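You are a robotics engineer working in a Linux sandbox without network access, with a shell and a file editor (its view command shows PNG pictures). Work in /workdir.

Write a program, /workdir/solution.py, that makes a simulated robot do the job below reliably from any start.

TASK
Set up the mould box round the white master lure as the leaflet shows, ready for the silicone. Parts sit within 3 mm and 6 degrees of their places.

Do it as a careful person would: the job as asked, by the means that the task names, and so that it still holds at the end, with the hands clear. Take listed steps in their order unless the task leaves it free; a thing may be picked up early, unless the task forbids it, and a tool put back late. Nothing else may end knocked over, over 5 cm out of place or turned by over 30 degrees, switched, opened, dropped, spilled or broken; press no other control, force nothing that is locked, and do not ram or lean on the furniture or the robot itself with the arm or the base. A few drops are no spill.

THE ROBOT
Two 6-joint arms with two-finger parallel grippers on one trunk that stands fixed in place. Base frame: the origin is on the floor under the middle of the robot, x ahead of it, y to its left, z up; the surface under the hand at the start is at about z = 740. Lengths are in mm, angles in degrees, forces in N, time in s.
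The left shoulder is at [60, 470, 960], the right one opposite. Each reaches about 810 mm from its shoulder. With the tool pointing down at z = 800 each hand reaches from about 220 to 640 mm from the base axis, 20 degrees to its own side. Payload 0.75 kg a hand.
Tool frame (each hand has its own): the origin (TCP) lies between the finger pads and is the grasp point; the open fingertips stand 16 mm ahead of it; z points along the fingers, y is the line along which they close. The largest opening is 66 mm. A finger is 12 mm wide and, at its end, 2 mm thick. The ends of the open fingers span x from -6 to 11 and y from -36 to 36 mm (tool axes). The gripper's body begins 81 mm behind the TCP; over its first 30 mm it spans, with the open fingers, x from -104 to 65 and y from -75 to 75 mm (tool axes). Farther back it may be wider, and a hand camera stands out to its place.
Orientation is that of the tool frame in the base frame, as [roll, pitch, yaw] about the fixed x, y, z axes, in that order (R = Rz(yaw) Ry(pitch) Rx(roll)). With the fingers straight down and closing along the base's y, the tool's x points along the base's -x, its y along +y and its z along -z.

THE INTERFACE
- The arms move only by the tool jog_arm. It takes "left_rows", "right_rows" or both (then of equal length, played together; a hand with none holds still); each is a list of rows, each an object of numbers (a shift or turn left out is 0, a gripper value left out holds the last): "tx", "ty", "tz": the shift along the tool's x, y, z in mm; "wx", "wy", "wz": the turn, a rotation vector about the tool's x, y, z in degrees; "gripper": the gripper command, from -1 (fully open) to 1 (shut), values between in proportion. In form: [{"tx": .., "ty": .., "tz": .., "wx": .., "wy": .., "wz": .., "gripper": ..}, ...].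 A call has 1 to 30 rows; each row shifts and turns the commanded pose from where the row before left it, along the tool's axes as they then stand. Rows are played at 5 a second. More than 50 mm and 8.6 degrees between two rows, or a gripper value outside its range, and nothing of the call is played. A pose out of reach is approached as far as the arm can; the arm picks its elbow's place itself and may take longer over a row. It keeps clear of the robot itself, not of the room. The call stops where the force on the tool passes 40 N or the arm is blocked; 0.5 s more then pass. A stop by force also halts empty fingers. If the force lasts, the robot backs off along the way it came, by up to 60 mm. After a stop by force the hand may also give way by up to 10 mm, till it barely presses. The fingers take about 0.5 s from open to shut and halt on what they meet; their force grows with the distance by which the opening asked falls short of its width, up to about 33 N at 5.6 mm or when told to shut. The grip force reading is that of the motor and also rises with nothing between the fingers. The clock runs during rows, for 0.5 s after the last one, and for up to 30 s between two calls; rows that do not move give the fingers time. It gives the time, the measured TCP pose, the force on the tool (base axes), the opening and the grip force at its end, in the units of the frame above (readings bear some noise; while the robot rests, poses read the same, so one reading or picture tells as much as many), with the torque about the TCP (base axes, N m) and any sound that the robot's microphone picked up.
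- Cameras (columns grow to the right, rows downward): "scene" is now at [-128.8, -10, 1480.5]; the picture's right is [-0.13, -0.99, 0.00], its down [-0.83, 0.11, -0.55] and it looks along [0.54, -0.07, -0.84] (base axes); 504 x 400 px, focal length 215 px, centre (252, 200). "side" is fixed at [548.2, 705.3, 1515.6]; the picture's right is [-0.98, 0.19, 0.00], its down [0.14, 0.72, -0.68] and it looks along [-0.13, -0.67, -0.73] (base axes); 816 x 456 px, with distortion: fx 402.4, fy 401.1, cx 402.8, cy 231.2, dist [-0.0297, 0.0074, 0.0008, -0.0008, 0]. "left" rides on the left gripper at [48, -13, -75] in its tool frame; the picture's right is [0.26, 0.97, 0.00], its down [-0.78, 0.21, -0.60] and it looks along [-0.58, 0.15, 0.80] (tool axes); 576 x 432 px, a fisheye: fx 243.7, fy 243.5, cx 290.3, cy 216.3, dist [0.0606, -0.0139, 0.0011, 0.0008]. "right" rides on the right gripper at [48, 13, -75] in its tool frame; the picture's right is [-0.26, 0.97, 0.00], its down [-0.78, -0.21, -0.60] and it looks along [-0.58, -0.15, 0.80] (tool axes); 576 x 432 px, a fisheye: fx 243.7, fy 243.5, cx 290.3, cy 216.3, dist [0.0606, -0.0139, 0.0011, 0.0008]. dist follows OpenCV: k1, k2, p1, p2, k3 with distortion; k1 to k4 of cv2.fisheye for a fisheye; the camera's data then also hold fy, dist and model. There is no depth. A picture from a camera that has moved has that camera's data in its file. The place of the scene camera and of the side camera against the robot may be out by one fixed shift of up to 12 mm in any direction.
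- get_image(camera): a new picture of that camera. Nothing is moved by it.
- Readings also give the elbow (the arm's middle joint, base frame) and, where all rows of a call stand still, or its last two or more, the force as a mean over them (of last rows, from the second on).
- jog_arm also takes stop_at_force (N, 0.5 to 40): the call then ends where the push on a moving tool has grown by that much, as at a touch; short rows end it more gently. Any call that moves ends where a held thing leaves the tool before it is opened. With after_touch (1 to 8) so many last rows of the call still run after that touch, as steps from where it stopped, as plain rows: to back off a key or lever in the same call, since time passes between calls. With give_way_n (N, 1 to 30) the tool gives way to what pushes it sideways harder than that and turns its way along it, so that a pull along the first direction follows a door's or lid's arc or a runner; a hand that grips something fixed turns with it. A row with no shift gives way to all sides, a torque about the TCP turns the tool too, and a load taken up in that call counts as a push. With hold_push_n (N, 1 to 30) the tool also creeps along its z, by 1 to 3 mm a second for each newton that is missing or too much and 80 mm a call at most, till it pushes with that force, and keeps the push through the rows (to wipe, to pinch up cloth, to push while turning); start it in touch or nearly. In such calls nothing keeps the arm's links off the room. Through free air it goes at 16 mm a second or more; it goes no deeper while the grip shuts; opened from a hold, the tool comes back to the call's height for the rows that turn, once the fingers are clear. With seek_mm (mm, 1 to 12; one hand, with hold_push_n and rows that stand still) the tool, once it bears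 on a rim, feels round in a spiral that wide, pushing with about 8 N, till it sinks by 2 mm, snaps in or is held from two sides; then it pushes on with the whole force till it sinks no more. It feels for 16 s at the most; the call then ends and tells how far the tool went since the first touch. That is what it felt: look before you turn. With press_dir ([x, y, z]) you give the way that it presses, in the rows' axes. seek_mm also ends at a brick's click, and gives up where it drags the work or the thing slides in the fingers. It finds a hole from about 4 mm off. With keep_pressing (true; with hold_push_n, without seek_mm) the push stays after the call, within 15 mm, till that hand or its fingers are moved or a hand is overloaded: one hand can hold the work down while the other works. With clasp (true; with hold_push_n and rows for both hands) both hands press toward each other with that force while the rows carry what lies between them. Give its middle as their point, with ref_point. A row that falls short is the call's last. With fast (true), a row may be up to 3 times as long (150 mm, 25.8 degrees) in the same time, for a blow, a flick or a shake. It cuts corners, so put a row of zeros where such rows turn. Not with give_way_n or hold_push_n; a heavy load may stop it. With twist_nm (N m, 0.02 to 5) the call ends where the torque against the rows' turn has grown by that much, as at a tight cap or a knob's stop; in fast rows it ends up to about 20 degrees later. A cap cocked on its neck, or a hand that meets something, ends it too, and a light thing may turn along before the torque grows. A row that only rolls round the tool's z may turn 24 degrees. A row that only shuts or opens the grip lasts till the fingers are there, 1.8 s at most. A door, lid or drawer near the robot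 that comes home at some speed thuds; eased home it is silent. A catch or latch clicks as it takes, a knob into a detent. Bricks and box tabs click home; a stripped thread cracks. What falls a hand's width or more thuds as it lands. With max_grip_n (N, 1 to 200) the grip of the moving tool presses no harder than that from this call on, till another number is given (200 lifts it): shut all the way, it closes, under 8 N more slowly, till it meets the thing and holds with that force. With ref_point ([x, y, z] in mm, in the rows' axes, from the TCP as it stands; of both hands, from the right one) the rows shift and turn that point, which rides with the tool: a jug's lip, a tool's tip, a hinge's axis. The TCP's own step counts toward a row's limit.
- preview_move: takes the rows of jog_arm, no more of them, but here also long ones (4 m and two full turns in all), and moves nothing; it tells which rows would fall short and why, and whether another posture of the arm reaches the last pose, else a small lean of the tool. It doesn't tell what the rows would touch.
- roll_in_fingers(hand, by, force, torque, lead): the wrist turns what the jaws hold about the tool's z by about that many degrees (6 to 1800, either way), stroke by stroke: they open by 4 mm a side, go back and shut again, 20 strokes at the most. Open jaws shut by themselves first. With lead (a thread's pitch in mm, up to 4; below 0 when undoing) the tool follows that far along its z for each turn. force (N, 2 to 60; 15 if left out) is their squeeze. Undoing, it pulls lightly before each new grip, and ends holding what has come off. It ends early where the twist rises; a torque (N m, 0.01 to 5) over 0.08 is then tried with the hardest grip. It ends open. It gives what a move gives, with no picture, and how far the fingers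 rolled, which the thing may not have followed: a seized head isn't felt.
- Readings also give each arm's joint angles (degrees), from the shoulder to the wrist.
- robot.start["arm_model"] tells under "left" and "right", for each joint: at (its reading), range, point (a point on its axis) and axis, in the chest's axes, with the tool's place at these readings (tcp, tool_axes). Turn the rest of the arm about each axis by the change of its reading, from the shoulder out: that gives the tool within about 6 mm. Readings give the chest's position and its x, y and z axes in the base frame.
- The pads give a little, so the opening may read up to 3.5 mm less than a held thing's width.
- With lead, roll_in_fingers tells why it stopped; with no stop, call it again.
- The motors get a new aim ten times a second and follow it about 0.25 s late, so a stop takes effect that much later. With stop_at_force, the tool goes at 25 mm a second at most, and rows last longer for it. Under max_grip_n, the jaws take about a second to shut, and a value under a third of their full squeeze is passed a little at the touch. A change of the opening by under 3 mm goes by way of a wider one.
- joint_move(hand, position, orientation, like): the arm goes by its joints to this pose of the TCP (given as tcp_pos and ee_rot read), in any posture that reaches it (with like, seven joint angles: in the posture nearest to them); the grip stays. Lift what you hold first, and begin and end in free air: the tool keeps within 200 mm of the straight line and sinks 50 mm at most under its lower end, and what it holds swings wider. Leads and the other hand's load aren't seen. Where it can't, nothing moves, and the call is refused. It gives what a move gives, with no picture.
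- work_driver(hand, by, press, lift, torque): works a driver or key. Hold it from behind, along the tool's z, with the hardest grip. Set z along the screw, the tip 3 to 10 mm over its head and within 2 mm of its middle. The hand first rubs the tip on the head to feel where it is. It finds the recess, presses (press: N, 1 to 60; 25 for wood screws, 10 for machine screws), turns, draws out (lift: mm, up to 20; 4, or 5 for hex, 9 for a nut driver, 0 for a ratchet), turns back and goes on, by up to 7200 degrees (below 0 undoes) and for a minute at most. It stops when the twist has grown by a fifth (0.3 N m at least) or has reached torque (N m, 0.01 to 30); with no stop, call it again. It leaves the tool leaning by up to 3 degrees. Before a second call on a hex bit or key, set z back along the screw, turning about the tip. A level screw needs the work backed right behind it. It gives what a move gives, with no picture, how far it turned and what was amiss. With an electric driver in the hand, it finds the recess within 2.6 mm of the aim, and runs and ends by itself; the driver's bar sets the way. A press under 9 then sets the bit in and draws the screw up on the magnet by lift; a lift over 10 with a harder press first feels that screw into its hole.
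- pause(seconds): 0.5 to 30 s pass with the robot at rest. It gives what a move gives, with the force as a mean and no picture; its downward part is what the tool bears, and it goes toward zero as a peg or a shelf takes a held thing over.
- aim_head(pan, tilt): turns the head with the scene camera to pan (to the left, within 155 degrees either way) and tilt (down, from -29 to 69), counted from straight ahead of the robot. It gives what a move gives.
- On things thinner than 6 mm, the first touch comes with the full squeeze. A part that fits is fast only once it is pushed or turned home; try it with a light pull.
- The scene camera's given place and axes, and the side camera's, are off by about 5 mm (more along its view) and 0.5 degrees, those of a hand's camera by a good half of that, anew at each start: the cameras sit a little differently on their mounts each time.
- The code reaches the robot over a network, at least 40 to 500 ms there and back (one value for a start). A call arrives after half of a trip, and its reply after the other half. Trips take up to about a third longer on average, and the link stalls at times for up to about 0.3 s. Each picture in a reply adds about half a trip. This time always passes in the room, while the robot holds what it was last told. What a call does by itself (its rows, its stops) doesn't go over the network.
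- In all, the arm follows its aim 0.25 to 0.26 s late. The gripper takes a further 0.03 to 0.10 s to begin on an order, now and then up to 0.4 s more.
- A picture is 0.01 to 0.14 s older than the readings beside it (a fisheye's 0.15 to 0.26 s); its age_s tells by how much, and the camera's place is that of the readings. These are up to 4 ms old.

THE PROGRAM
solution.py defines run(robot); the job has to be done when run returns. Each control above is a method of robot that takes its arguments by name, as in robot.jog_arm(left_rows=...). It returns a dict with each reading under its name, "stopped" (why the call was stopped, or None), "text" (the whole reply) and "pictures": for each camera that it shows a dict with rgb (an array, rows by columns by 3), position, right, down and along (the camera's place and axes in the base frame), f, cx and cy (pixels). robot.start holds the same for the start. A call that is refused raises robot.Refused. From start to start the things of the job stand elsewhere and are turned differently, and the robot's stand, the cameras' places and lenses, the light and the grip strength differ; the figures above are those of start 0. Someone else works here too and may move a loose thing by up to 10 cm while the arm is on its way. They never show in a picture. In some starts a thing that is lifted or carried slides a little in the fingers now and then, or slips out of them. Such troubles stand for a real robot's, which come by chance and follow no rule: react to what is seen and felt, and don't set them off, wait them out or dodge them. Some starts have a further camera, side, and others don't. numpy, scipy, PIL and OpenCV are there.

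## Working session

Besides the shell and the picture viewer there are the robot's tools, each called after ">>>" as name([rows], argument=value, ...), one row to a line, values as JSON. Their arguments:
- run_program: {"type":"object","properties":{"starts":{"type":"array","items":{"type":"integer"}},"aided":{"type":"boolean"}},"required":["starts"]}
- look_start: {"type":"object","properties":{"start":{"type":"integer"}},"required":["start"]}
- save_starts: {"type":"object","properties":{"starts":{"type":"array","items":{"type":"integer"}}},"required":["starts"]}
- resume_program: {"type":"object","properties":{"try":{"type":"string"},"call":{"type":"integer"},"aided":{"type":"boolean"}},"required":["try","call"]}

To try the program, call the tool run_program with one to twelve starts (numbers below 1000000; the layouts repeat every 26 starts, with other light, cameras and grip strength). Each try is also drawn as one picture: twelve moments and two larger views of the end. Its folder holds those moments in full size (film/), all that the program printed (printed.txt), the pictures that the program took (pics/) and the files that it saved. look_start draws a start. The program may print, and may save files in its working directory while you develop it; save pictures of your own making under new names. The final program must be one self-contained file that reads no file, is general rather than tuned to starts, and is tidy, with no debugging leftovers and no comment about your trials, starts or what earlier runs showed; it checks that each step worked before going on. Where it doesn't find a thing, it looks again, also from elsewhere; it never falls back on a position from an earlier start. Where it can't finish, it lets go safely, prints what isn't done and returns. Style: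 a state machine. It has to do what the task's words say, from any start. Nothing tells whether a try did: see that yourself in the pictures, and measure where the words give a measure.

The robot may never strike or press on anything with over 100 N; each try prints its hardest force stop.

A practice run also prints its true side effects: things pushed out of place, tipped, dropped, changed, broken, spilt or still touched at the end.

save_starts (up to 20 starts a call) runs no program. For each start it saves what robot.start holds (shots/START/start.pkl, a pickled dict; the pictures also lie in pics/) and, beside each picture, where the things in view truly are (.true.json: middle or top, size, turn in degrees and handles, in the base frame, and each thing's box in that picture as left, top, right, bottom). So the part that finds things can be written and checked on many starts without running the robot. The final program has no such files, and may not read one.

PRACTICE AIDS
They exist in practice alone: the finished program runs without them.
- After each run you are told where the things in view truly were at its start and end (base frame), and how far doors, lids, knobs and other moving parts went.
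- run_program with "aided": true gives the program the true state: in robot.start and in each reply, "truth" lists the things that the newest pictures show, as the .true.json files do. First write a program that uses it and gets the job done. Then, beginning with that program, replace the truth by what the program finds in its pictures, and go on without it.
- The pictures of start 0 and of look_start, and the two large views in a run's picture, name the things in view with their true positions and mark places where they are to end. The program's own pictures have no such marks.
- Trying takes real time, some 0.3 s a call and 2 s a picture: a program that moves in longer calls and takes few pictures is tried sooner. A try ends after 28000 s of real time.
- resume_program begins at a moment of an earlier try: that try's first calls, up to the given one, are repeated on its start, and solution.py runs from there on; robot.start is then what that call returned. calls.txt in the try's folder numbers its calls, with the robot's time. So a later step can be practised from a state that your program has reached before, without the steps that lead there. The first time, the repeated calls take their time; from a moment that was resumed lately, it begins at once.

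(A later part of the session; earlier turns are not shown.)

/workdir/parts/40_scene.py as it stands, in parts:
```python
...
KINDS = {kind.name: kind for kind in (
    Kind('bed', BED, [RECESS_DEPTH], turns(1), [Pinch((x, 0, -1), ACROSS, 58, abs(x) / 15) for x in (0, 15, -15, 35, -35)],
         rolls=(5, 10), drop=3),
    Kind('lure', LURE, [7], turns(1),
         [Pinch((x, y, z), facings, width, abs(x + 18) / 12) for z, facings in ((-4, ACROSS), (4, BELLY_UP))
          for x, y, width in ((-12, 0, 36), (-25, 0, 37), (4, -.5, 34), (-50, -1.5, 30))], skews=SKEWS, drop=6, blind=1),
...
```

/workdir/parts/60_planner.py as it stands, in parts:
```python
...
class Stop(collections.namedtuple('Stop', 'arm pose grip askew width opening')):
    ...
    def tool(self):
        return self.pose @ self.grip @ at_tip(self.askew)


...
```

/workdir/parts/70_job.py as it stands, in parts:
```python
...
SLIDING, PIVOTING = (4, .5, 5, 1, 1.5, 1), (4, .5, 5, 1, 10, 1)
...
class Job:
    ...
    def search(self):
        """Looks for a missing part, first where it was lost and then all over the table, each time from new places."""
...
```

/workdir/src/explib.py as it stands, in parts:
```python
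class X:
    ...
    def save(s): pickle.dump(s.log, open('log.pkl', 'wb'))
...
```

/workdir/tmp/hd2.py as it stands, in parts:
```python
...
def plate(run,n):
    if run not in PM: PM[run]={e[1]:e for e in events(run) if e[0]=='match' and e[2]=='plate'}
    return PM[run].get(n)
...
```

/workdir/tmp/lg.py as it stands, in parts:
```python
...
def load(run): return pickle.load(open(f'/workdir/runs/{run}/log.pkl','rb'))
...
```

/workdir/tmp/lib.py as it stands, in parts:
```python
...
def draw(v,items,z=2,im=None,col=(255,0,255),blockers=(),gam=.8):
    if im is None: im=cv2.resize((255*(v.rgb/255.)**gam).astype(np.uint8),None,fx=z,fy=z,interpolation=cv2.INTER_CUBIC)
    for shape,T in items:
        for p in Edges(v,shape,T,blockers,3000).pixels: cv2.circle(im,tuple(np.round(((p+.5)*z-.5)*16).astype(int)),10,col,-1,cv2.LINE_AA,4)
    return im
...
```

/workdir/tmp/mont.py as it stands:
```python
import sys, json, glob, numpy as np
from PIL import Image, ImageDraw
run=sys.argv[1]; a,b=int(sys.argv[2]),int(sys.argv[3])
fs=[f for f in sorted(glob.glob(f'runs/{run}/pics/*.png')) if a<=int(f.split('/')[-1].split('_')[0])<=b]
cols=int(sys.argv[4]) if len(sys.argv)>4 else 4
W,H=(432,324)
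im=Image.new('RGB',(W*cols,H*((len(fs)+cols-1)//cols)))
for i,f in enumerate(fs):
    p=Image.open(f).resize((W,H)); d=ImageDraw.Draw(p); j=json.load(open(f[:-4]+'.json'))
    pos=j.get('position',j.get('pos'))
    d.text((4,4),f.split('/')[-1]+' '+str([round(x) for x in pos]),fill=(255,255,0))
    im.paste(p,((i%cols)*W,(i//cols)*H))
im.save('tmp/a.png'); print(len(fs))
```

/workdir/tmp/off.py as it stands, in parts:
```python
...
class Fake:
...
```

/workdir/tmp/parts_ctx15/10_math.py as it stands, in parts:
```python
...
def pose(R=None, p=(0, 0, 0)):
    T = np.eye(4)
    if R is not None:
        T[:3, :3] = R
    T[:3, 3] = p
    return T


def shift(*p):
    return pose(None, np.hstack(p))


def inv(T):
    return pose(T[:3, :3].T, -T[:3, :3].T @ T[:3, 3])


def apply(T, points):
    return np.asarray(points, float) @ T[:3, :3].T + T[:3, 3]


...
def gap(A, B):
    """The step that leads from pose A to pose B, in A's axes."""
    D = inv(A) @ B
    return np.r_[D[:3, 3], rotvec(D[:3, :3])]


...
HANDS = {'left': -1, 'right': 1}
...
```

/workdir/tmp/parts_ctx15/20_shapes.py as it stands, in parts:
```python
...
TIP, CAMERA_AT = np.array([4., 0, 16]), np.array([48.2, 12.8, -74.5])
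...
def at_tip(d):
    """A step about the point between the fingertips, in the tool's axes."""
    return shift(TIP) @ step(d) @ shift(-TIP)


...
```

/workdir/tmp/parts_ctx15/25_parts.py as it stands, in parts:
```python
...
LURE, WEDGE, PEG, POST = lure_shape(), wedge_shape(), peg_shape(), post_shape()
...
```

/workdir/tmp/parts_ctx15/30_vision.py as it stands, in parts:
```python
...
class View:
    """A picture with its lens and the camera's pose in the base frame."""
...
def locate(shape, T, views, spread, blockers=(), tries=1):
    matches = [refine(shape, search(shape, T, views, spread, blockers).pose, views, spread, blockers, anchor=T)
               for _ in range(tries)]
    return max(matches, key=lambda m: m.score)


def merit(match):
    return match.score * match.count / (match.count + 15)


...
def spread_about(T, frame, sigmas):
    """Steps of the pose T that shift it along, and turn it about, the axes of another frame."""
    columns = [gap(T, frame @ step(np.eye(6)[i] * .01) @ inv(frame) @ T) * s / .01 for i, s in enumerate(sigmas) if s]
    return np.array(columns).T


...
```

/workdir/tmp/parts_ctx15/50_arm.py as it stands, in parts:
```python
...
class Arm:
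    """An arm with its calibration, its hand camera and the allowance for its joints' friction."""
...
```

View /workdir/tmp/a.png

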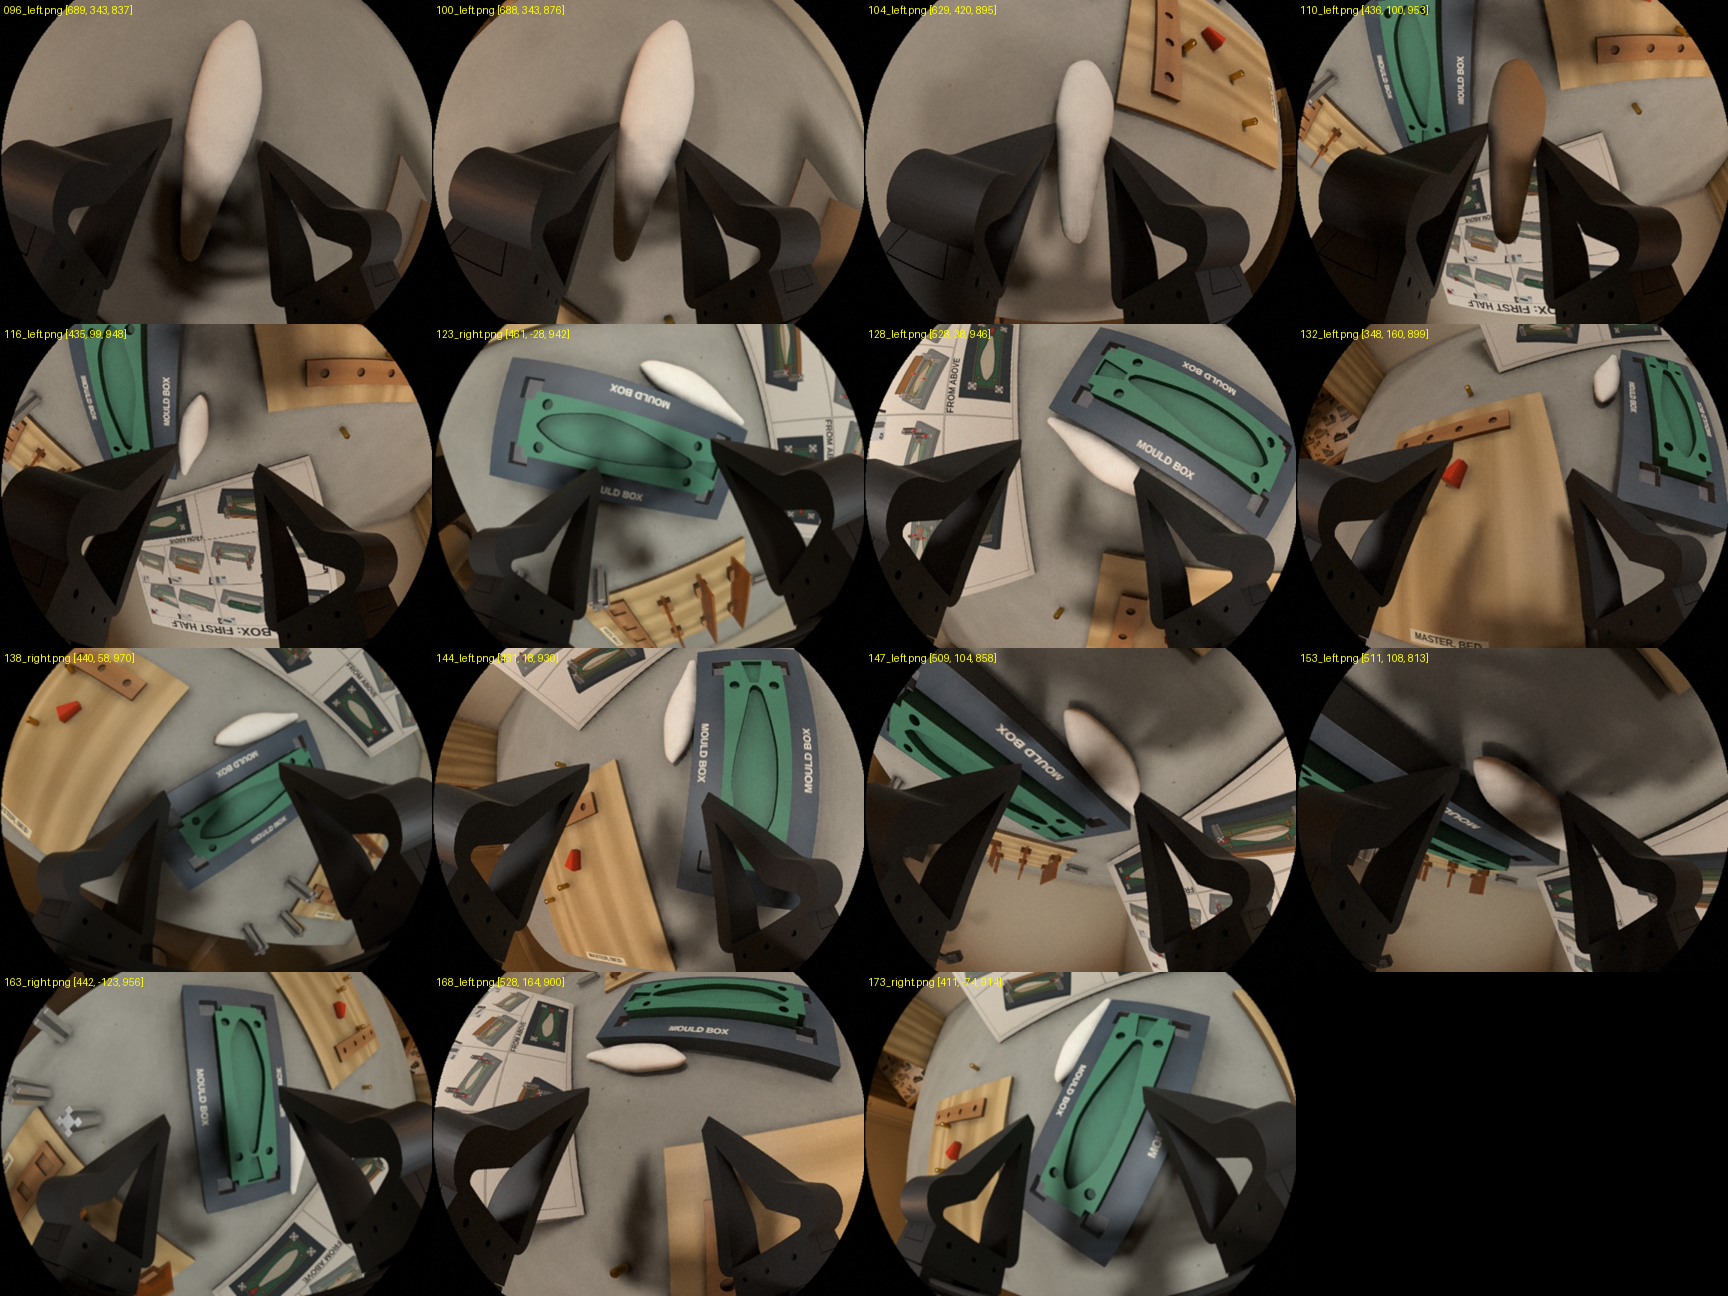

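```bash
cd /workdir; cat parts/30_vision.py; sed -n 1,75p parts/57_finder.py
```

```text
# ---------------------------------------------------------------- pictures

class View:
    """A picture with its lens and the camera's pose in the base frame."""

    def __init__(self, picture):
        self.rgb = np.ascontiguousarray(picture['rgb'][..., :3])
        self.focal = np.array([picture['f'], picture.get('fy', picture['f'])])
        self.centre = np.array([picture['cx'], picture['cy']])
        self.fisheye = picture.get('model') == 'fisheye'
        self.dist = np.array(picture.get('dist', np.zeros(4)), float)[:4] * (1, 1, self.fisheye, self.fisheye)
        u, _, vt = np.linalg.svd(np.column_stack([picture['right'], picture['down'], picture['along']]))
        self.pose = pose(u @ vt, picture['position'])
        self.tone = np.log(cv2.GaussianBlur(self.rgb.astype(np.float32), (0, 0), .7) + 40)
        self.arm, self.joints, self.opening, self.mount = None, None, 0., np.eye(4)

    def _stretch(self, t):
        return 1 + np.polyval([*self.dist[::-1], 0], t * t)

    def image_of(self, points):
        """Pixels of points in the camera's own frame."""
        r = np.hypot(points[..., 0], points[..., 1]) + 1e-9
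        t = np.arctan2(r, points[..., 2])
        t = np.minimum(t, 1.5) if self.fisheye else np.tan(np.minimum(t, 1.2))
        return points[..., :2] * (t * self._stretch(t) / r)[..., None] * self.focal + self.centre

    def project(self, points):
        return self.image_of(apply(inv(self.pose), points))

    @property
    def eye(self):
        return self.pose[:3, 3]

    @property
    def tool(self):
        return self.pose @ inv(self.mount)

    def colours(self, pixels):
        """Redness, yellowness and lightness at the pixels, as logarithms."""
        red, green, blue = np.moveaxis(np.log(np.exp(sample(self.tone, pixels)) - 30), -1, 0)
        return np.stack([red - green, green - blue, blue], -1)

    def framed(self, pixels, margin=4):
        height, width = self.rgb.shape[:2]
        inside = ((pixels >= margin) & (pixels < (width - 1 - margin, height - 1 - margin))).all(-1)
        return inside & (norm(pixels - self.centre, axis=-1) < (1.15 * self.focal[0] - margin if self.fisheye else 1e4))

    def sees(self, points, blockers=(), grow=1.2):
        """Which points are in the picture and hidden neither by the fingers nor by the blockers."""
        seen = self.framed(self.project(points))
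        for shape, T in [*(finger_poses(self.tool, self.opening) if self.arm else ()), *blockers]:
            if seen.any():
                local = inv(T)
                seen[seen] = ~shape.hides(apply(local, self.eye), apply(local, points[seen]), grow)
        return seen


def sample(image, pixels):
    pixels = pixels.astype(np.float32)
    return cv2.remap(image, pixels[..., 0], pixels[..., 1], cv2.INTER_LINEAR, borderMode=cv2.BORDER_REPLICATE)


class Edges:
    """The edges that a shape at pose T shows in a view, and how they shift with that pose."""

    def __init__(self, view, shape, T, blockers=(), most=500):
        points, along = shape.outline(apply(inv(T), view.eye))
        keep = np.flatnonzero(view.sees(apply(T, points), blockers))
        keep = keep[np.linspace(0, len(keep) - 1, min(most, len(keep))).astype(int)]
        points, along, M = points[keep], along[keep], inv(view.pose) @ T
        self.view, self.points, self.count = view, points, len(keep)
        self.pixels = view.image_of(apply(M, points))
        slopes = np.stack([view.image_of(apply(M, points + .01 * e)) - self.pixels for e in np.eye(3)], -1) / .01
        self.tangent = unit(np.einsum('nij,nj->ni', slopes, along))
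        self.normal = self.tangent[:, ::-1] * (1, -1)
        moves = np.einsum('ni,nij->nj', self.normal, slopes)
        self.jacobian = np.hstack([moves, np.radians(np.cross(points, moves))])
        _, cell, crowd = np.unique((self.pixels // 2.5) @ (1, 1e4), return_inverse=True, return_counts=True)
        self.share = 1 / crowd[cell]

    def strength(self, reach):
        """How much the picture changes across each edge, at offsets of half a pixel up to the reach."""
        offsets = np.arange(-reach - 1, reach + 1.01, .5)
        at = self.pixels[:, None] + offsets[:, None] * self.normal[:, None]
        tone = sum(sample(self.view.tone, at + k * self.tangent[:, None]) for k in (-1.3, 0, 1.3)) / 3
        slope = (tone[:, 4:] - tone[:, :-4]) / 2
        grey = slope.mean(2)
        return offsets[2:-2], np.sqrt(grey ** 2 + 4 * ((slope - grey[..., None]) ** 2).mean(2))

    def nearest(self, reach):
        """Offset and strength of the picture's edge nearest to each of the shape's."""
        offsets, E = self.strength(reach + 1)
        peak = (E[:, 1:-1] >= E[:, :-2]) & (E[:, 1:-1] > E[:, 2:])
        merit = peak * np.minimum(E[:, 1:-1], 2 * CLEAR_EDGE) * np.exp(-(offsets[1:-1] / reach) ** 2)
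        k, i = merit.argmax(1) + 1, np.arange(self.count)
        a, b, c = E[i, k - 1], E[i, k], E[i, k + 1]
        return offsets[k] + .25 * (a - c) / np.minimum(a - 2 * b + c, -1e-6), b * (merit.max(1) > 0)


CLEAR_EDGE = .05


class Match:
    """A shape's pose as found in pictures, with how well it is pinned down and borne out."""

    def __init__(self, T, information=np.zeros((6, 6)), score=0., count=0):
        self.pose, self.information, self.score, self.count = T, information, score, count


def search(shape, T, views, spread, blockers=(), scales=(1, .5, .25), count=1500):
    """Tries poses round T, spread as given (columns: one-sigma steps), for the one richest in edges."""
    for scale in scales:
        tries = RNG.normal(size=(count, spread.shape[1])) @ spread.T * scale * RNG.uniform(.3, 1.3, (count, 1))
        tries[0], merit, seen = 0, np.zeros(count), 0
        for view in views:
            edges = Edges(view, shape, T, blockers, 200)
            if edges.count:
                moved = tries @ edges.jacobian.T
                reach = int(min(45, np.percentile(np.abs(moved[:100]), 98) + 3))
                E = gaussian_filter1d(np.minimum(edges.strength(reach)[1] / (2 * CLEAR_EDGE), 1), max(1, reach / 6), 1)
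                index = np.clip(np.round((moved + reach) * 2).astype(int), 0, E.shape[1] - 1)
                merit += E[np.arange(edges.count), index] @ edges.share
                seen += edges.share.sum()
        T = T @ step(tries[merit.argmax()])
    return Match(T, score=merit.max() / (seen + 10), count=seen)


def refine(shape, T, views, spread, blockers=(), reaches=(4, 3, 2, 2), anchor=None):
    """Draws the shape's edges onto the pictures' by robust least squares, within the spread."""
    held = np.zeros(spread.shape[1]) if anchor is None else np.linalg.lstsq(spread, gap(anchor, T), rcond=None)[0]
    for reach in reaches:
        edges = [e for e in (Edges(view, shape, T, blockers) for view in views) if e.count]
        if sum(e.count for e in edges) < 8:
            return Match(T)
        offset, strength = np.hstack([e.nearest(reach) for e in edges])
        J, share = np.vstack([e.jacobian for e in edges]), np.hstack([e.share for e in edges])
        A, d = J @ spread, np.zeros(spread.shape[1])
        for _ in range(6):
            weight = share * np.minimum(strength / CLEAR_EDGE, 1) ** 2 / (1 + ((offset - A @ d) / (.3 * reach)) ** 2) ** 2
            d = np.linalg.solve(A.T @ (A * weight[:, None]) + np.eye(len(d)), A.T @ (weight * offset) - held)
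        T, held = T @ step(spread @ d), held + d
    agrees = (np.abs(offset - A @ d) < .9) * np.minimum(strength / CLEAR_EDGE, 1)
    return Match(T, J.T @ (J * weight[:, None]), np.average(agrees, weights=share), len(agrees))


def locate(shape, T, views, spread, blockers=(), tries=1):
    matches = [refine(shape, search(shape, T, views, spread, blockers).pose, views, spread, blockers, anchor=T)
               for _ in range(tries)]
    return max(matches, key=lambda m: m.score)


def merit(match):
    return match.score * match.count / (match.count + 15)


def best_match(shape, guesses, views, sigmas, blockers=(), finalists=3):
    """Fits a shape from each guess roughly, and the most promising of them exactly."""
    rough = [search(shape, T, views, upright_spread(T, sigmas), blockers, (1, .4), 400) for T in guesses]
    best = sorted(rough, key=lambda m: -m.score)[:finalists]
    return max((locate(shape, m.pose, views, upright_spread(m.pose, np.array(sigmas) * .5), blockers) for m in best), key=merit)


def slid_lengthwise(shape, match, views, blockers):
    """The match or a plainly better one some way along a long shape, whose side edges fit anywhere."""
    if not .4 < match.score < .8:
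        return match
    guesses = [match.pose @ shift(x, 0, 0) for x in range(-36, 37, 8)]
    rival = best_match(shape, guesses, views, (4, 4, 1.5, .5, .5, .7), blockers, 2)
    return rival if merit(rival) > merit(match) + .12 else match


def spread_about(T, frame, sigmas):
    """Steps of the pose T that shift it along, and turn it about, the axes of another frame."""
    columns = [gap(T, frame @ step(np.eye(6)[i] * .01) @ inv(frame) @ T) * s / .01 for i, s in enumerate(sigmas) if s]
    return np.array(columns).T


def upright_spread(T, sigmas):
    return spread_about(T, shift(T[:3, 3]), sigmas)


# ---------------------------------------------------------------- finding things

def table_tint(views):
    """The colour that a camera gives to the grey table."""
    points = np.array(list(itertools.product(range(300, 700, 12), range(-600, 460, 12), [TABLE])))
    tints = []
    for view in views:
        seen = view.colours(view.project(points[view.sees(points, grow=4)])[None])[0]
        seen = seen[seen[:, 2] > np.percentile(seen[:, 2], 90) - .35]
        tints.append(np.median(seen[seen[:, 1] < np.percentile(seen[:, 1], 30) + .06], 0))
    return np.median(tints, 0)


def blurred(image, millimetres):
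    return cv2.GaussianBlur(image, (0, 0), millimetres / Overhead.PITCH)


def paleness(red, yellow, light):
    around = cv2.morphologyEx(blurred(light, 2), cv2.MORPH_OPEN, np.ones((35, 35), np.uint8))
    return ramp(light - around, .06, .25) * ramp(-yellow, -.16, -.08)


def glint(red, yellow, light):
    detail = np.abs(light - blurred(light, 3))
    return ramp(blurred(detail * ramp(-yellow, -.3, -.15), 3), .01, .09)


STAINS = {
    'plate': lambda red, yellow, light: ramp(-red - yellow, .02, .14) * ramp(-light, 0, .3) * ramp(red - yellow, -.2, -.1),
    'wood': lambda red, yellow, light: ramp(yellow, .08, .17) * ramp(red, .04, .1),
    'bed': lambda red, yellow, light: ramp(yellow - red, .22, .36) * ramp(-red, .1, .2),
    'wedge': lambda red, yellow, light: ramp(red - .8 * yellow, .28, .5),
    'peg': lambda red, yellow, light: ramp(yellow - 1.5 * red, .1, .28) * ramp(yellow, .3, .55) * ramp(red, -.05, .05),
    'wall': lambda red, yellow, light: ramp(red, .3, .42) * ramp(yellow - .6 * red, -.05, .08) * ramp(red - .55 * yellow, 0, .1),
    'print': lambda red, yellow, light: ramp(np.abs(light - blurred(light, 18)), .04, .16),
    'lure': paleness, 'post': glint}


class Overhead:
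    """Views laid flat on a level plane, leaving out where they show the given things."""

    PITCH = 1.5

    def __init__(self, views, low, high, z, things=()):
        xs, ys = (np.arange(a, b, self.PITCH) for a, b in zip(low, high))
        self.points = np.stack(np.meshgrid(xs, ys, [z], indexing='ij'), -1)[:, :, 0]
        self.layers, coarse = [], self.points[1::3, 1::3]
        for view in views:
            sight = coarse - view.eye
            ground = view.eye + sight * (view.eye[2] - TABLE - 1) / (view.eye[2] - z)
            seen = view.sees(ground.reshape(-1, 3), things, 3).reshape(coarse.shape[:2])
            weight = seen * (view.eye[2] - z) / norm(sight, axis=-1) ** 3 * 1e5
            if weight.max() > .3:
                pixels = cv2.resize(view.project(coarse), None, fx=3, fy=3)[:len(xs), :len(ys)]
                weight = cv2.resize(weight, None, fx=3, fy=3)[:len(xs), :len(ys)]
                self.layers.append(((view.colours(pixels) - view.arm.tint).astype(np.float32), weight.astype(np.float32) ** 2))
        self.points = self.points[:3 * coarse.shape[0], :3 * coarse.shape[1]]

    def stain(self, name):
        """How much each spot looks like the named stuff, the nearer views counting more."""
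        total, weights = np.zeros((2, *self.points.shape[:2]), np.float32)
        for colours, weight in self.layers:
            total += weight * STAINS[name](*np.moveaxis(colours, -1, 0))
            weights += weight
        return total / (weights + .02)

    def peaks(self, name, outline, yaws, count, least, allowed=1):
        """The places and turns at which an outline best takes in the stain."""
        stain, size = self.stain(name), int(norm(outline, axis=1).max() / self.PITCH) + 10
        merit, best_yaw = np.zeros((2, *stain.shape), np.float32)
        for yaw in yaws:
            inside = np.zeros((2 * size + 1, 2 * size + 1), np.float32)
            cv2.fillPoly(inside, [np.round(outline @ rz(yaw)[1::-1, :2].T / self.PITCH + size).astype(np.int32)], 1)
            around = cv2.dilate(inside, np.ones((15, 15), np.uint8)) - inside
            kernel = inside / inside.sum() - .5 * around / around.sum()
```

```bash
cd /workdir; sed -n 120,282p parts/57_finder.py; awk 'NR>=78 && NR<=112' runs/027_start229/calls.txt | tr '\n' ';'
```

```text
def find_plate(scene, views):
    """Looks for the plate all over the table."""
    for peak in Overhead(views, *WORKSPACE, BOARD + 10).peaks('plate', rectangle(135, 60), range(0, 180, 5), 1, .03):
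        guesses = [pose(peak.pose[:3, :3] @ R, (*peak.pose[:2, 3], TABLE + PLATE_TOP)) for R in turns(2)]
        T = min(guesses, key=lambda T: angle(T[:3, 0], scene.pose_of('plate')[:3, 0]))
        scene.move('plate', best_match(PLATE, [T] * 4, views, (8, 8, 0, 0, 0, 3)).pose)


def follow_board(scene, name, view):
    """Brings a board and the parts on it up to date from a view; tells whether it was plainly seen."""
    shape, T = scene.fixtures[name]
    match = locate(shape, T, [view], upright_spread(T, (4, 4, .5, .2, .2, 1.5)), scene.things([name]), 3)
    plain = match.score > .5 and match.count > 60
    if plain:
        scene.move(name, T @ step(gap(T, match.pose) * FLAT))
    return plain


Look = collections.namedtuple('Look', 'stain height outline yaws attitudes fallen', defaults=[()])
HALF_TURN = range(0, 180, 6)
LOOKS = {'bed': [Look('bed', 18, rectangle(100, 29), HALF_TURN, turns(2))],
         'lure': [Look('lure', 12, circle(1) * (72, 17), HALF_TURN, turns(2), BELLY_UP)],
         'wedge': [Look('wedge', 12, circle(11), [0], turns(12),
                        [R @ KINDS['wedge'].levelled(rx(s * 90)) for R in turns(10) for s in (1, -1)])],
         'peg': [Look('peg', 13, circle(5), [0], turns(1) + [R @ ry(90) for R in turns(10)])],
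         'post': [Look('post', 58, circle(12), [0], turns(16)[:4]), Look('post', 17, rectangle(31, 11), HALF_TURN, [ry(90)])],
         'long wall': [Look('wall', 40, rectangle(97, 8), HALF_TURN, turns(1)),
                       Look('wall', 8, rectangle(97, 25), HALF_TURN, [rx(90)])],
         'short wall': [Look('wall', 40, rectangle(26, 8), HALF_TURN, turns(1)),
                        Look('wall', 8, rectangle(26, 25), HALF_TURN, [rx(90)])]}
LABEL = Shape([block((-141, -112), (-46, 46), (-9, 1))])


def rest_on(ground, kind, T):
    """The pose let down onto the ground and, where there is a step under it or beside it, also propped on that."""
    points = kind.cloud @ T[:3, :3].T
    xy = np.vstack([points[:, :2] + margin * unit(points[:, :2]) for margin in (-2, 8)])
    floors = np.maximum(ground.floor(xy + T[:2, 3]), TABLE)
    ways = [(np.eye(3), np.median(floors[:len(points)]))]
    if np.ptp(floors) > 1:
        uphill = unit((floors - floors.mean()) @ xy)
        slope = min(1.3 * np.ptp(floors) / np.ptp(points[:, :2] @ uphill), .55)
        ways.append((turn_onto(Z, np.r_[-slope * uphill, 1]), floors.min()))
    return [pose(R @ T[:3, :3], (*T[:2, 3], z - (points @ R[2]).min())) for R, z in ways]


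def fit_resting(scene, kind, guesses, views, doubt):
    """The best fit of a part that rests near one of the guessed poses."""
    blockers = scene.things()
    ground = Obstacles(blockers)
    rested = [way for T in guesses for way in rest_on(ground, kind, T)]
    views = nearest_views(views, rested[0][:3, 3] + 3 * Z, 4, blockers)
    if not views:
        return Match(guesses[0])
    turn, lean = min(12, 80 * doubt / kind.shape.radius), .5 if len(rested) == len(guesses) else 4
    T = best_match(kind.shape, rested, views, (doubt, doubt, min(lean, 2.5), lean, lean, turn), blockers).pose
    flat, *leaning = rest_on(ground, kind, pose(kind.levelled(T[:3, :3]), T[:3, 3]))
    lean = 2 if kind.name == 'lure' else .3
    match = locate(kind.shape, flat, views, upright_spread(flat, (2, 2, .6, lean, lean, 3)), blockers)
    tilted = [locate(kind.shape, T, views, upright_spread(T, (2, 2, 2, 5, 5, 3)), blockers) for T in [T, *leaning] * len(leaning)]
    return max([match] + [other for other in tilted if merit(other) > merit(match) + .05], key=merit)


def refit(scene, part, views, doubt):
    """A closer fit of a part that is already known; a lying post may also prove to lean on a corner."""
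    kind, blockers = part.kind, scene.things([part])
    ground = Obstacles(blockers)
    level = rest_on(ground, kind, pose(kind.levelled(part.pose[:3, :3]), part.pose[:3, 3]))[0]
    off = gap(part.pose, level)
    T = level if not part.on and norm(off[:3]) < 3.5 and norm(off[3:]) < 2 else part.pose
    lean = 2.5 if norm(off[3:]) > 2 or kind.name == 'lure' else .5
    sigmas = (doubt, doubt, .8, lean, lean, min(8, 60 * doubt / kind.shape.radius))
    near = locate(kind.shape, T, views, upright_spread(T, sigmas), blockers, 3)
    around = [shift(x, y, 0) @ near.pose for radius in (1.5, 3) for x, y in circle(radius * doubt, count=int(4 * radius))]
    rivals = [best_match(kind.shape, around, views, sigmas, blockers, 4)]
    if kind.name == 'post' and abs(T[2, 2]) < .5 and near.score < .7:
        rolled = [rest_on(ground, kind, level @ pose(rz(roll), along * Z))[0] for roll in (22, 45, 68) for along in (-5, 0, 5)]
        rivals += [locate(kind.shape, R, views, spread_about(R, R, (2, 2, 2.5, 2, 2, 5)), blockers, 3) for R in rolled]
    return max([near] + [rival for rival in rivals if merit(rival) > merit(near) + .05], key=merit)


def candidates(scene, look, views, count, on_plate):
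    """Where the pictures have a part's colour and outline, on the table or else on the plate."""
    if on_plate:
        corners = apply(scene.pose_of('plate'), PLATE.corners)[:, :2]
        known = [(part.kind.shape, part.pose) for part in scene.parts if LOOKS[part.kind.name][0].stain == look.stain]
        overhead = Overhead(views, corners.min(0) - 60, corners.max(0) + 60, TABLE + 2 * PLATE_TOP + 6 + look.height, known)
        return overhead.peaks(look.stain, look.outline, look.yaws, count, .08)
    known = scene.things(['room', *LANDMARKS] + [part for part in scene.parts if part.kind.wall and look.stain == 'post'])
    if look.stain in ('lure', 'post'):
        known += [scene.fixtures['plate']] + [(LABEL, scene.pose_of(name)) for name in ('parts board', 'walls board')]
    overhead = Overhead(views, *WORKSPACE, TABLE + look.height, known)
    floors = Obstacles([scene.fixtures['room']]).floor(overhead.points.reshape(-1, 3))
    on_table = (floors.round() == TABLE).reshape(overhead.points.shape[:2]).astype(np.uint8)
    return overhead.peaks(look.stain, look.outline, look.yaws, count, .08, cv2.erode(on_table, np.ones((9, 9), np.uint8)))


def find_parts(scene, kind, views, count, on_plate=(False,)):
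    """Matches for up to so many parts of a kind that the scene does not hold yet, the best first."""
    matches = []
    for look, where in itertools.product(LOOKS[kind.name], on_plate):
        for peak in candidates(scene, look, views, count + 2, where):
            for attitudes, trust in ((look.attitudes, 1), (look.fallen, 1 if kind in scene.dropped else .8)):
                if attitudes:
                    matches.append(fit_resting(scene, kind, [peak.pose @ pose(R) for R in attitudes], views, 4))
                    matches[-1].score *= trust * min(1, .5 + 1.5 * peak.score)
    found, known = [], [(kind.shape, part.pose) for part in scene.parts if part.kind is kind]
    for match in sorted(matches, key=lambda m: -m.score):
        taken = known + [(kind.shape, other.pose) for other in found]
        if match.score > .42 and not (taken and Obstacles(taken).distance(apply(match.pose, kind.cloud * .6)).min() < 0):
            found.append(match)
    return found[:count]


def relocate(scene, part, views, doubt):
    """A closer fit of a known part; where that is poor, the part is sought afresh round its place, in any attitude."""
    match = refit(scene, part, views, doubt)
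    if match.score < .7:
        rest = copy.copy(scene)
        rest.parts = [other for other in scene.parts if other is not part]
        for other in find_parts(rest, part.kind, views, 2, (False, True)):
            if norm(other.pose[:3, 3] - part.pose[:3, 3]) < 60 and merit(other) > merit(match) + .08:
                if part.kind.name == 'peg' and other.pose[:3, 2] @ part.pose[:3, 2] < 0:
                    other.pose = other.pose @ pose(rx(180))
                part.tumbled = part.tumbled or other.pose[2, 2] < .5
                return other
    return match


def cocked_wedge(seat, match, views, blockers):
    """The match or a plainly better one in which the wedge leans on the rim of its pocket."""
    guesses = [shift(0, 0, 3) @ seat @ pose(rx(roll) @ ry(pitch)) for roll in range(-30, 31, 15) for pitch in (-15, 0, 15)]
    rival = best_match(WEDGE, guesses, views, (2.5, 2.5, 1.5, 5, 5, 4), blockers, 5)
    return rival if rival.score > match.score + .13 and angle(rival.pose[:3, 2], Z) > 9 else match


def brass_agrees(T, view, bed, blockers):
    """Whether a view shows brass at the head of a peg that stands at T, and none on the green bed round it."""
    def colours(points):
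        return (view.colours(view.project(points)[None])[0] - view.arm.tint).T

    grid = np.array([(x, y, 0) for x, y in itertools.product(range(-20, 21), repeat=2) if np.hypot(x, y) < 20])
    head, ground = apply(T, grid[::5] / 6.5 + 10 * Z), apply(T, grid - 1.6 * Z)
    on_bed = (np.abs(apply(inv(bed), ground)[:, :2]) < (90, 27)).all(1)
    red, yellow, _ = colours(ground)
    beside = ramp(red, -.15, -.05) * ramp(yellow, .25, .45) * on_bed * view.sees(ground, [*blockers, (PEG, T)], 1.5)
    green = ramp(-colours(head)[0], .02, .12) * view.sees(head, blockers, .5)
    return green.mean() < .4 and beside.sum() < 18


def chamfer_evidence(T, view):
    """From a view down on a peg: above zero if it shows the small face within the chamfer, below zero for the plain end."""
    radii, middles = np.arange(.5, 4.1, .1), np.array(list(itertools.product(np.arange(-1.6, 1.7, .2), repeat=2)))
    rings = middles[:, None, None] + radii[:, None, None] * circle(1, count=32)
    pixels = view.project(apply(T, np.insert(rings, 2, 10.6, -1)))
    tone = sample(view.tone, pixels.reshape(len(middles), -1, 2)).reshape(*rings.shape[:3], 3)
    outward = np.abs(tone[:, 4:] - tone[:, :-4]).mean(-1) / .4
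    around = np.abs(np.roll(tone, 1, 2) - np.roll(tone, -1, 2)).mean(-1)[:, 2:-2] / (np.pi / 8)
    roundest = (outward * radii[2:-2, None] - around).sum((1, 2)).argmax()
    inner, outer = np.interp((2.2, 3.3), radii[2:-2], np.median(outward[roundest], 1))
    return inner - .3 * outer


78 191.0 s get_image;79 192.9 s jog_arm;80 195.0 s jog_arm;81 195.3 s get_image;82 202.8 s jog_arm;83 206.5 s jog_arm;84 206.9 s get_image;85 209.4 s jog_arm;86 212.5 s jog_arm;87 213.6 s joint_move;88 221.7 s jog_arm;89 222.1 s get_image;90 224.3 s jog_arm;91 225.8 s jog_arm;92 227.3 s jog_arm;93 228.9 s jog_arm;94 231.0 s jog_arm;95 231.3 s get_image;96 238.8 s jog_arm;97 240.3 s jog_arm;98 241.4 s joint_move;99 246.0 s jog_arm;100 250.9 s jog_arm;101 251.2 s get_image;102 256.4 s jog_arm;103 261.3 s jog_arm;104 262.8 s jog_arm;105 263.1 s get_image;106 271.1 s jog_arm;107 274.9 s jog_arm;108 275.3 s get_image;109 282.5 s jog_arm;110 283.6 s jog_arm;111 290.5 s jog_arm;112 292.4 s jog_arm;
```

```bash
cd /workdir/tmp; cat > pv.py <<'E'
from off import *
import json
from PIL import Image
st=pickle.load(open('/workdir/shots/0/start.pkl','rb')); ARMS={h:Arm(Fake(st),h) for h in HANDS}
def pview(run,n,opening=66):
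    f=glob.glob('/workdir/runs/%s/pics/%03d_*.png'%(run,n))[0]; j=json.load(open(f[:-4]+'.json')); j['rgb']=np.array(Image.open(f)); h=f[:-4].split('_')[-1]
    v=View(j); v.arm=ARMS[h]; v.mount=ARMS[h].told_mount; v.opening=opening; return v
E
cat > h1.py <<'E'
from pv import *
ims=[]
for n in (100,104,110):
    v=pview('027_start229',n,33); tool=v.tool; print(n,'tool',tool[:3,3],'z',tool[:3,2],'x',tool[:3,0],'y',tool[:3,1])
    k=KINDS['lure']; res=[]
    for g in range(0,len(k.grips)):
        if g%4 or apply(k.grips[g],TIP)[2]>0 or apply(k.grips[g],TIP)[0] not in (-12,4): continue
        T=tool@inv(k.grips[g])
        for yaw in (0,15,-15):
            T2=tool@at_tip(np.r_[0,0,0,0,0,yaw])@inv(k.grips[g])
            res.append(search(LURE,T2,[v],spread_about(T2,tool@shift(TIP),(8,1,6,5,8,6)),(),(1,.4),400))
    res.sort(key=lambda m:-m.score)
    fin=sorted([locate(LURE,m.pose,[v],spread_about(m.pose,tool@shift(TIP),(4,1,4,4,4,4)),(),3) for m in res[:6]],key=lambda m:-merit(m))
    for m in fin[:3]:
        H=inv(tool@shift(TIP))@m.pose; print('   %.2f/%d'%(m.score,m.count),'centre',H[:3,3],'x',H[:3,0],'z',H[:3,2],'| world x',m.pose[:3,0],'z',m.pose[:3,2],m.pose[:3,3])
    ims.append(draw(v,[(LURE,fin[0].pose)],1))
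Image.fromarray(np.hstack(ims)).save('a.png')
E
python3 h1.py
```

```text
100 tool [703.95 332.29 788.13] z [ 0.55  0.28 -0.79] x [0.66 0.43 0.61] y [ 0.51 -0.86  0.05]
   0.96/143 centre [ 3.02 -0.65 -4.56] x [-0.78 -0.01 -0.63] z [ 0.61 -0.2  -0.76] | world x [-0.86 -0.5   0.01] z [-0.12  0.22  0.97] [714.57 339.02 783.4 ]
   0.96/142 centre [ 2.9  -0.57 -4.54] x [-0.78 -0.   -0.62] z [ 0.62 -0.14 -0.77] | world x [-0.86 -0.5   0.01] z [-0.09  0.18  0.98] [714.54 338.91 783.32]
   0.96/142 centre [ 4.07 -0.39 -4.11] x [-0.77 -0.   -0.64] z [ 0.64  0.   -0.77] | world x [-0.86 -0.5   0.03] z [0.   0.06 1.  ] [715.64 339.38 783.7 ]
104 tool [617.41 403.47 807.48] z [-0.01 -0.69 -0.72] x [-0.04 -0.72  0.69] y [-1.    0.04 -0.02]
   0.39/127 centre [10.71  1.69 -6.26] x [-0.99  0.03  0.12] z [-0.12 -0.09 -0.99] | world x [ 0.01  0.64 -0.77] z [0.11 0.77 0.63] [615.01 386.18 810.54]
   0.35/123 centre [15.76 -1.3  17.43] x [ 0.98 -0.08  0.16] z [ 0.17  0.07 -0.98] | world x [ 0.03 -0.83  0.56] z [-0.06  0.56  0.83] [617.51 366.09 796.92]
   0.32/114 centre [ 2.32 -2.24  3.09] x [ 0.91 -0.13 -0.4 ] z [-0.41 -0.05 -0.91] | world x [ 0.1  -0.38  0.92] z [0.08 0.92 0.38] [619.16 385.66 798.06]
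110 tool [497.6   72.23 893.46] z [ 0.2  -0.17 -0.96] x [-0.8   0.53 -0.26] y [ 0.56  0.83 -0.02]
   0.46/130 centre [ -0.79  -1.27 -21.31] x [-0.96  0.22 -0.15] z [ 0.15 -0.02 -0.99] | world x [ 0.87 -0.31  0.39] z [-0.33  0.23  0.92] [493.23  73.78 897.78]
   0.40/143 centre [ -6.64  -2.36 -11.59] x [-0.92  0.25 -0.31] z [ 0.3  -0.08 -0.95] | world x [ 0.82 -0.23  0.53] z [-0.48  0.25  0.84] [499.3   68.13 889.96]
   0.40/136 centre [-9.63 -0.05  3.64] x [ 1.   -0.08  0.02] z [ 0.03  0.11 -0.99] | world x [-0.84  0.46 -0.28] z [-0.16  0.27  0.95] [506.1   65.91 875.99]
```

View /workdir/tmp/a.png

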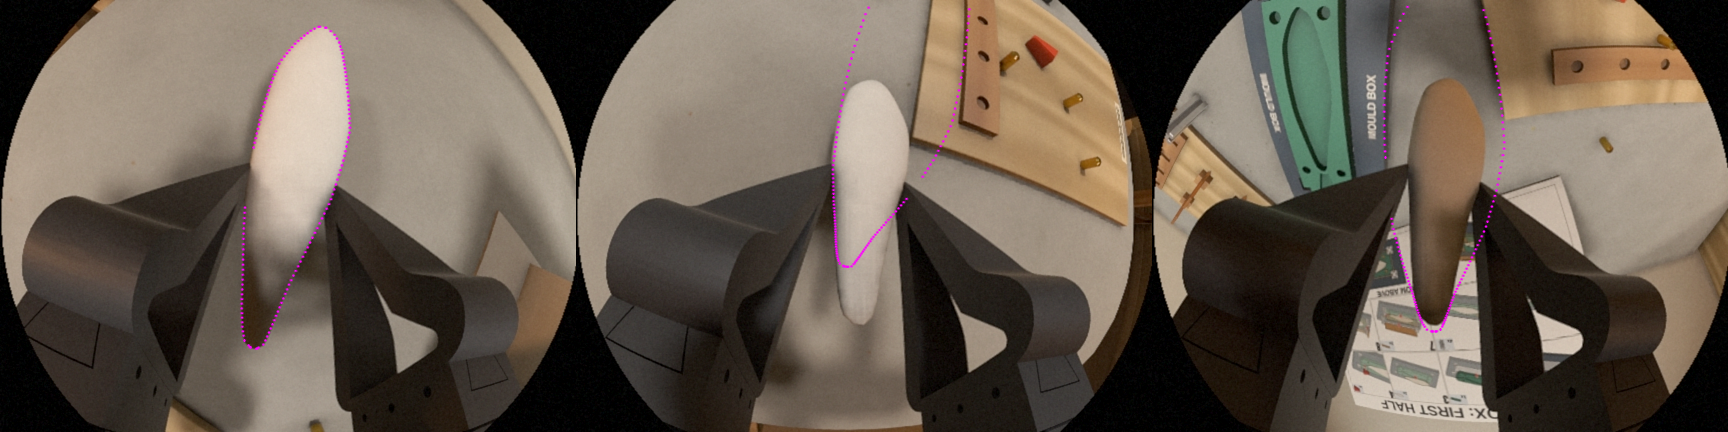

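```bash
cd /workdir/tmp; cat > h1.py <<'E'
from pv import *
ims=[]
v=pview('027_start229',100,33); k=KINDS['lure']
H0=pose(np.array([[-.78,-.01,-.63],[0,1,0],[.62,0,-.77]]).T,np.array([3,-.6,-4.5])+TIP); u,_,vt=np.linalg.svd(H0[:3,:3]); H0[:3,:3]=u@vt
H0=inv(v.tool)@locate(LURE,v.tool@H0,[v],spread_about(v.tool@H0,v.tool@shift(TIP),(1,.5,1,1,2,1)),(),3).pose
for n in (100,104,110):
    v=pview('027_start229',n,33); tool=v.tool; res=[]
    for p in range(-180,180,15):
        T=tool@at_tip(np.r_[0,0,0,0,p,0])@H0
        m=locate(LURE,T,[v],spread_about(T,tool@shift(TIP),PIVOTING),(),2); m.p=p; res.append(m)
    res.sort(key=lambda m:-merit(m)); print(n,' '.join('%d:%.2f/%d'%(m.p,m.score,m.count) for m in res[:8]))
    m=res[0]; print('   step',gap(shift(TIP),inv(tool)@m.pose@inv(H0)@shift(TIP)),'world x',m.pose[:3,0],'low',apply(m.pose,k.cloud)[:,2].min())
    ims.append(draw(v,[(LURE,res[0].pose)],1))
Image.fromarray(np.hstack(ims)).save('a.png')
E
python3 h1.py
```

```text
100 0:0.96/143 15:0.96/142 30:0.96/142 45:0.96/142 -30:0.95/143 -45:0.95/144 -15:0.95/143 -60:0.56/147
   step [ 0.83 -0.    0.21 -0.21 -1.02 -0.04] world x [-0.86 -0.5   0.04] low 774.7334731637718
104 -45:0.87/146 -30:0.87/146 -60:0.73/146 -15:0.61/144 -120:0.39/120 -90:0.37/126 -135:0.37/120 -165:0.36/122
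   step [ -0.03   0.37  15.37   2.65 -34.9   -0.78] world x [-0.02  0.86  0.51] low 756.5965290824107
110 -60:0.93/146 -30:0.92/146 -45:0.91/146 -15:0.87/145 15:0.36/148 0:0.35/145 60:0.35/123 -135:0.34/125
   step [  0.03   0.21  15.04   2.55 -33.71  -0.57] world x [0.06 0.04 1.  ] low 788.8145432019783
```

View /workdir/tmp/a.png

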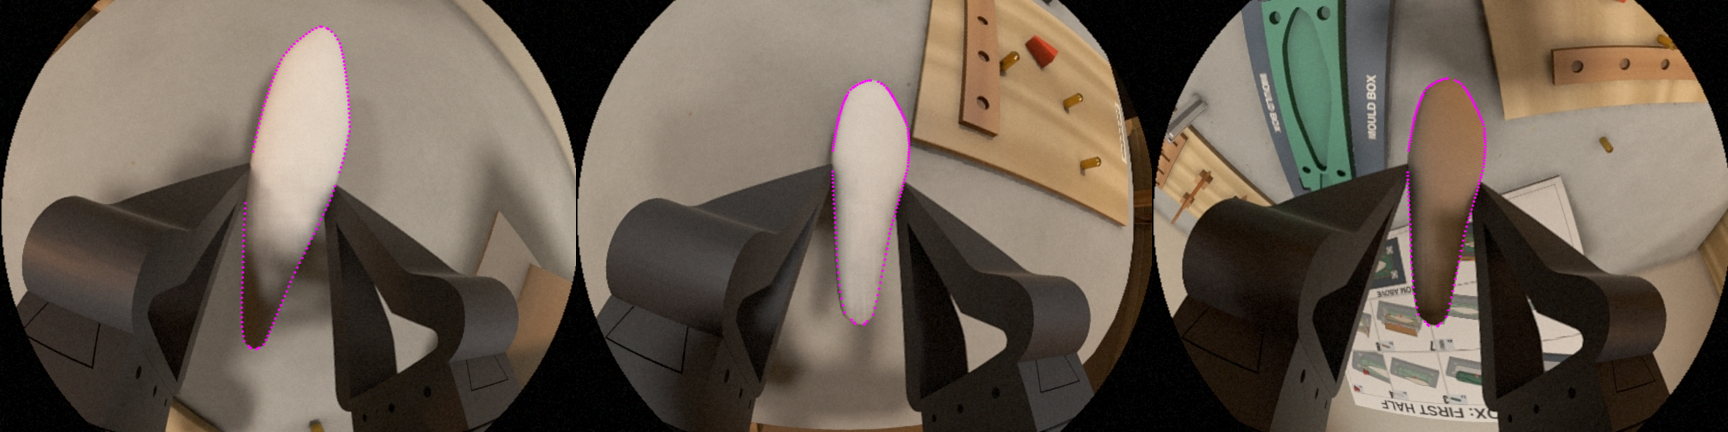

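```bash
cd /workdir
grep -n "^TIP\|TIP =\|CAMERA_AT =\|FINGERS =" -A3 parts/*.py | head -40; sed -n 60,155p parts/20_shapes.py
```

```text
parts/20_shapes.py:132:FINGERS = {side: Shape(finger_solids(side)) for side in (1, -1)}
parts/20_shapes.py:133:TIP, CAMERA_AT = np.array([4., 0, 16]), np.array([48.2, 12.8, -74.5])
parts/20_shapes.py-134-HAND_BODY = Shape([block((-32, 32), (-78, 78), (-112, -80)), block((-106, 0), (-26, 26), (-140, -90)),
parts/20_shapes.py-135-                   block((-46, 46), (-46, 46), (-300, -100)), block((32, 68), (-31, 31), (-106, -70))])
parts/20_shapes.py-136-
               for p, a, b in zip(outline, sides, np.roll(sides, 1, 0)) if np.cross(b, a)[2] > .5]
    return np.vstack([rim(outline, high, Z, spacing), rim(outline, low, -Z, spacing), *upright])


def rounded(creases, by):
    """The creases drawn in as far as rounded edges seem to be."""
    face, other = creases[:, 6:9], creases[:, 9:]
    return np.hstack([creases[:, :3] - by * (face + other) / (1 + (face * other).sum(1, keepdims=True)), creases[:, 3:]])


def apply_to_creases(T, creases):
    return np.hstack([apply(T, creases[:, :3]), (creases[:, 3:].reshape(-1, 3) @ T[:3, :3].T).reshape(-1, 9)])


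def polyhedron(points, spacing=1.5):
    """The creases of the convex body round the points."""
    hull = ConvexHull(points)
    faces = hull.equations[:, :3]
    return np.vstack([crease(*hull.points[np.delete(hull.simplices[i], k)], faces[i], faces[j], spacing)
                      for i, around in enumerate(hull.neighbors) for k, j in enumerate(around)
                      if i < j and faces[i] @ faces[j] < .9999])


def skin_of(rings):
    """Pairs of neighbouring points, each with its normal, on the smooth body through a stack of closed rings."""
    normals = unit(np.cross(np.roll(rings, -1, 1) - np.roll(rings, 1, 1), np.gradient(rings, axis=0)))
    grid = np.dstack([rings, normals])
    return np.vstack([np.dstack([grid, np.roll(grid, 1, 1)]).reshape(-1, 12),
                      np.dstack([grid[1:, ::4], grid[:-1, ::4]]).reshape(-1, 12)])


class Shape:
    """What a thing looks like and the room it takes: creases, a smooth skin, convex solids and a berth to be left round them."""

    def __init__(self, solids, creases=(), skin=(), berth=0.):
        self.solids, self.berth = solids, berth
        self.creases = np.vstack([np.zeros((0, 12)), *creases])
        self.skin = np.vstack([np.zeros((0, 12)), *skin])
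        self.corners = np.vstack([s.points for s in solids])
        self.radius = norm(self.corners, axis=1).max()

    def hides(self, eye, points, grow=0.):
        return np.any([s.hides(eye, points, grow) for s in self.solids], 0)

    def outline(self, eye):
        """Points and directions of the edges seen from the eye."""
        c = self.creases
        sight = unit(eye - c[:, :3])
        front = np.c_[(sight * c[:, 6:9]).sum(1), (sight * c[:, 9:]).sum(1)]
        sharp = (c[:, 6:9] * c[:, 9:]).sum(1) < .6
        seen = (front.max(1) > .02) & (sharp | (front.min(1) < 0) | (c[:, 6:9] == c[:, 9:]).all(1))
        a, b = (((eye - self.skin[:, i:i + 3]) * self.skin[:, i + 3:i + 6]).sum(1) for i in (0, 6))
        grazed = a * b < 0
        share = (a[grazed] / (a - b)[grazed])[:, None]
        contour = self.skin[grazed, :6] * (1 - share) + self.skin[grazed, 6:] * share
        points = np.vstack([c[seen, :3], contour[:, :3]])
        outward = np.vstack([c[seen, 6:9] + c[seen, 9:], contour[:, 3:]])
        along = np.vstack([c[seen, 3:6], unit(np.cross(eye - contour[:, :3], contour[:, 3:]))])
        along[(np.cross(along, points - eye) * outward).sum(1) < 0] *= -1
        clear = ~self.hides(eye, points, -.5)
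        return points[clear], along[clear]


def finger_solids(side):
    """One finger, with the inner face of its tip at y = 0."""
    blade = [(-1.2, 0, 16), (9, 0, 16), (-1.2, 1.5, 16), (9.4, 1.5, 16),
             (-27, 7, -57.5), (20, 5.4, -39.5), (21, 24.5, -41.5), (-8, 28, -59.5), (20, 7.5, -59.5)]
    knuckle = [(x, y, z) for x, z in circle(10.5, (17.5, -51), 12) for y in (7, 28.5)]
    root = list(itertools.product((-22, 19.5), (7.3, 29), (-57.5, -82)))
    return [Solid(np.array(points) * (1, side, 1)) for points in (blade, knuckle, root)]


FINGERS = {side: Shape(finger_solids(side)) for side in (1, -1)}
TIP, CAMERA_AT = np.array([4., 0, 16]), np.array([48.2, 12.8, -74.5])
HAND_BODY = Shape([block((-32, 32), (-78, 78), (-112, -80)), block((-106, 0), (-26, 26), (-140, -90)),
                   block((-46, 46), (-46, 46), (-300, -100)), block((32, 68), (-31, 31), (-106, -70))])


def at_tip(d):
    """A step about the point between the fingertips, in the tool's axes."""
    return shift(TIP) @ step(d) @ shift(-TIP)


def finger_poses(tool, opening):
    return [(FINGERS[side], tool @ shift(0, side * opening / 2, 0)) for side in (1, -1)]


def finger_outline(opening):
    """The finger edges that stand out against the background in the hand's own camera."""
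    lines = []
    for side in (1, -1):
        edges = [((-2.94, .52, 10.5), (-24.7, 6.48, -51.5)), ((9.83, 1.55, 12.5), (16.85, 16.64, -22.5))]
        lines += [crease(*((np.array(e) + (0, opening / 2, 0)) * (1, side, 1)), X, X, 1.5) for e in edges]
    return Shape([block((0, 1), (0, 1), (90, 91))], lines)
```

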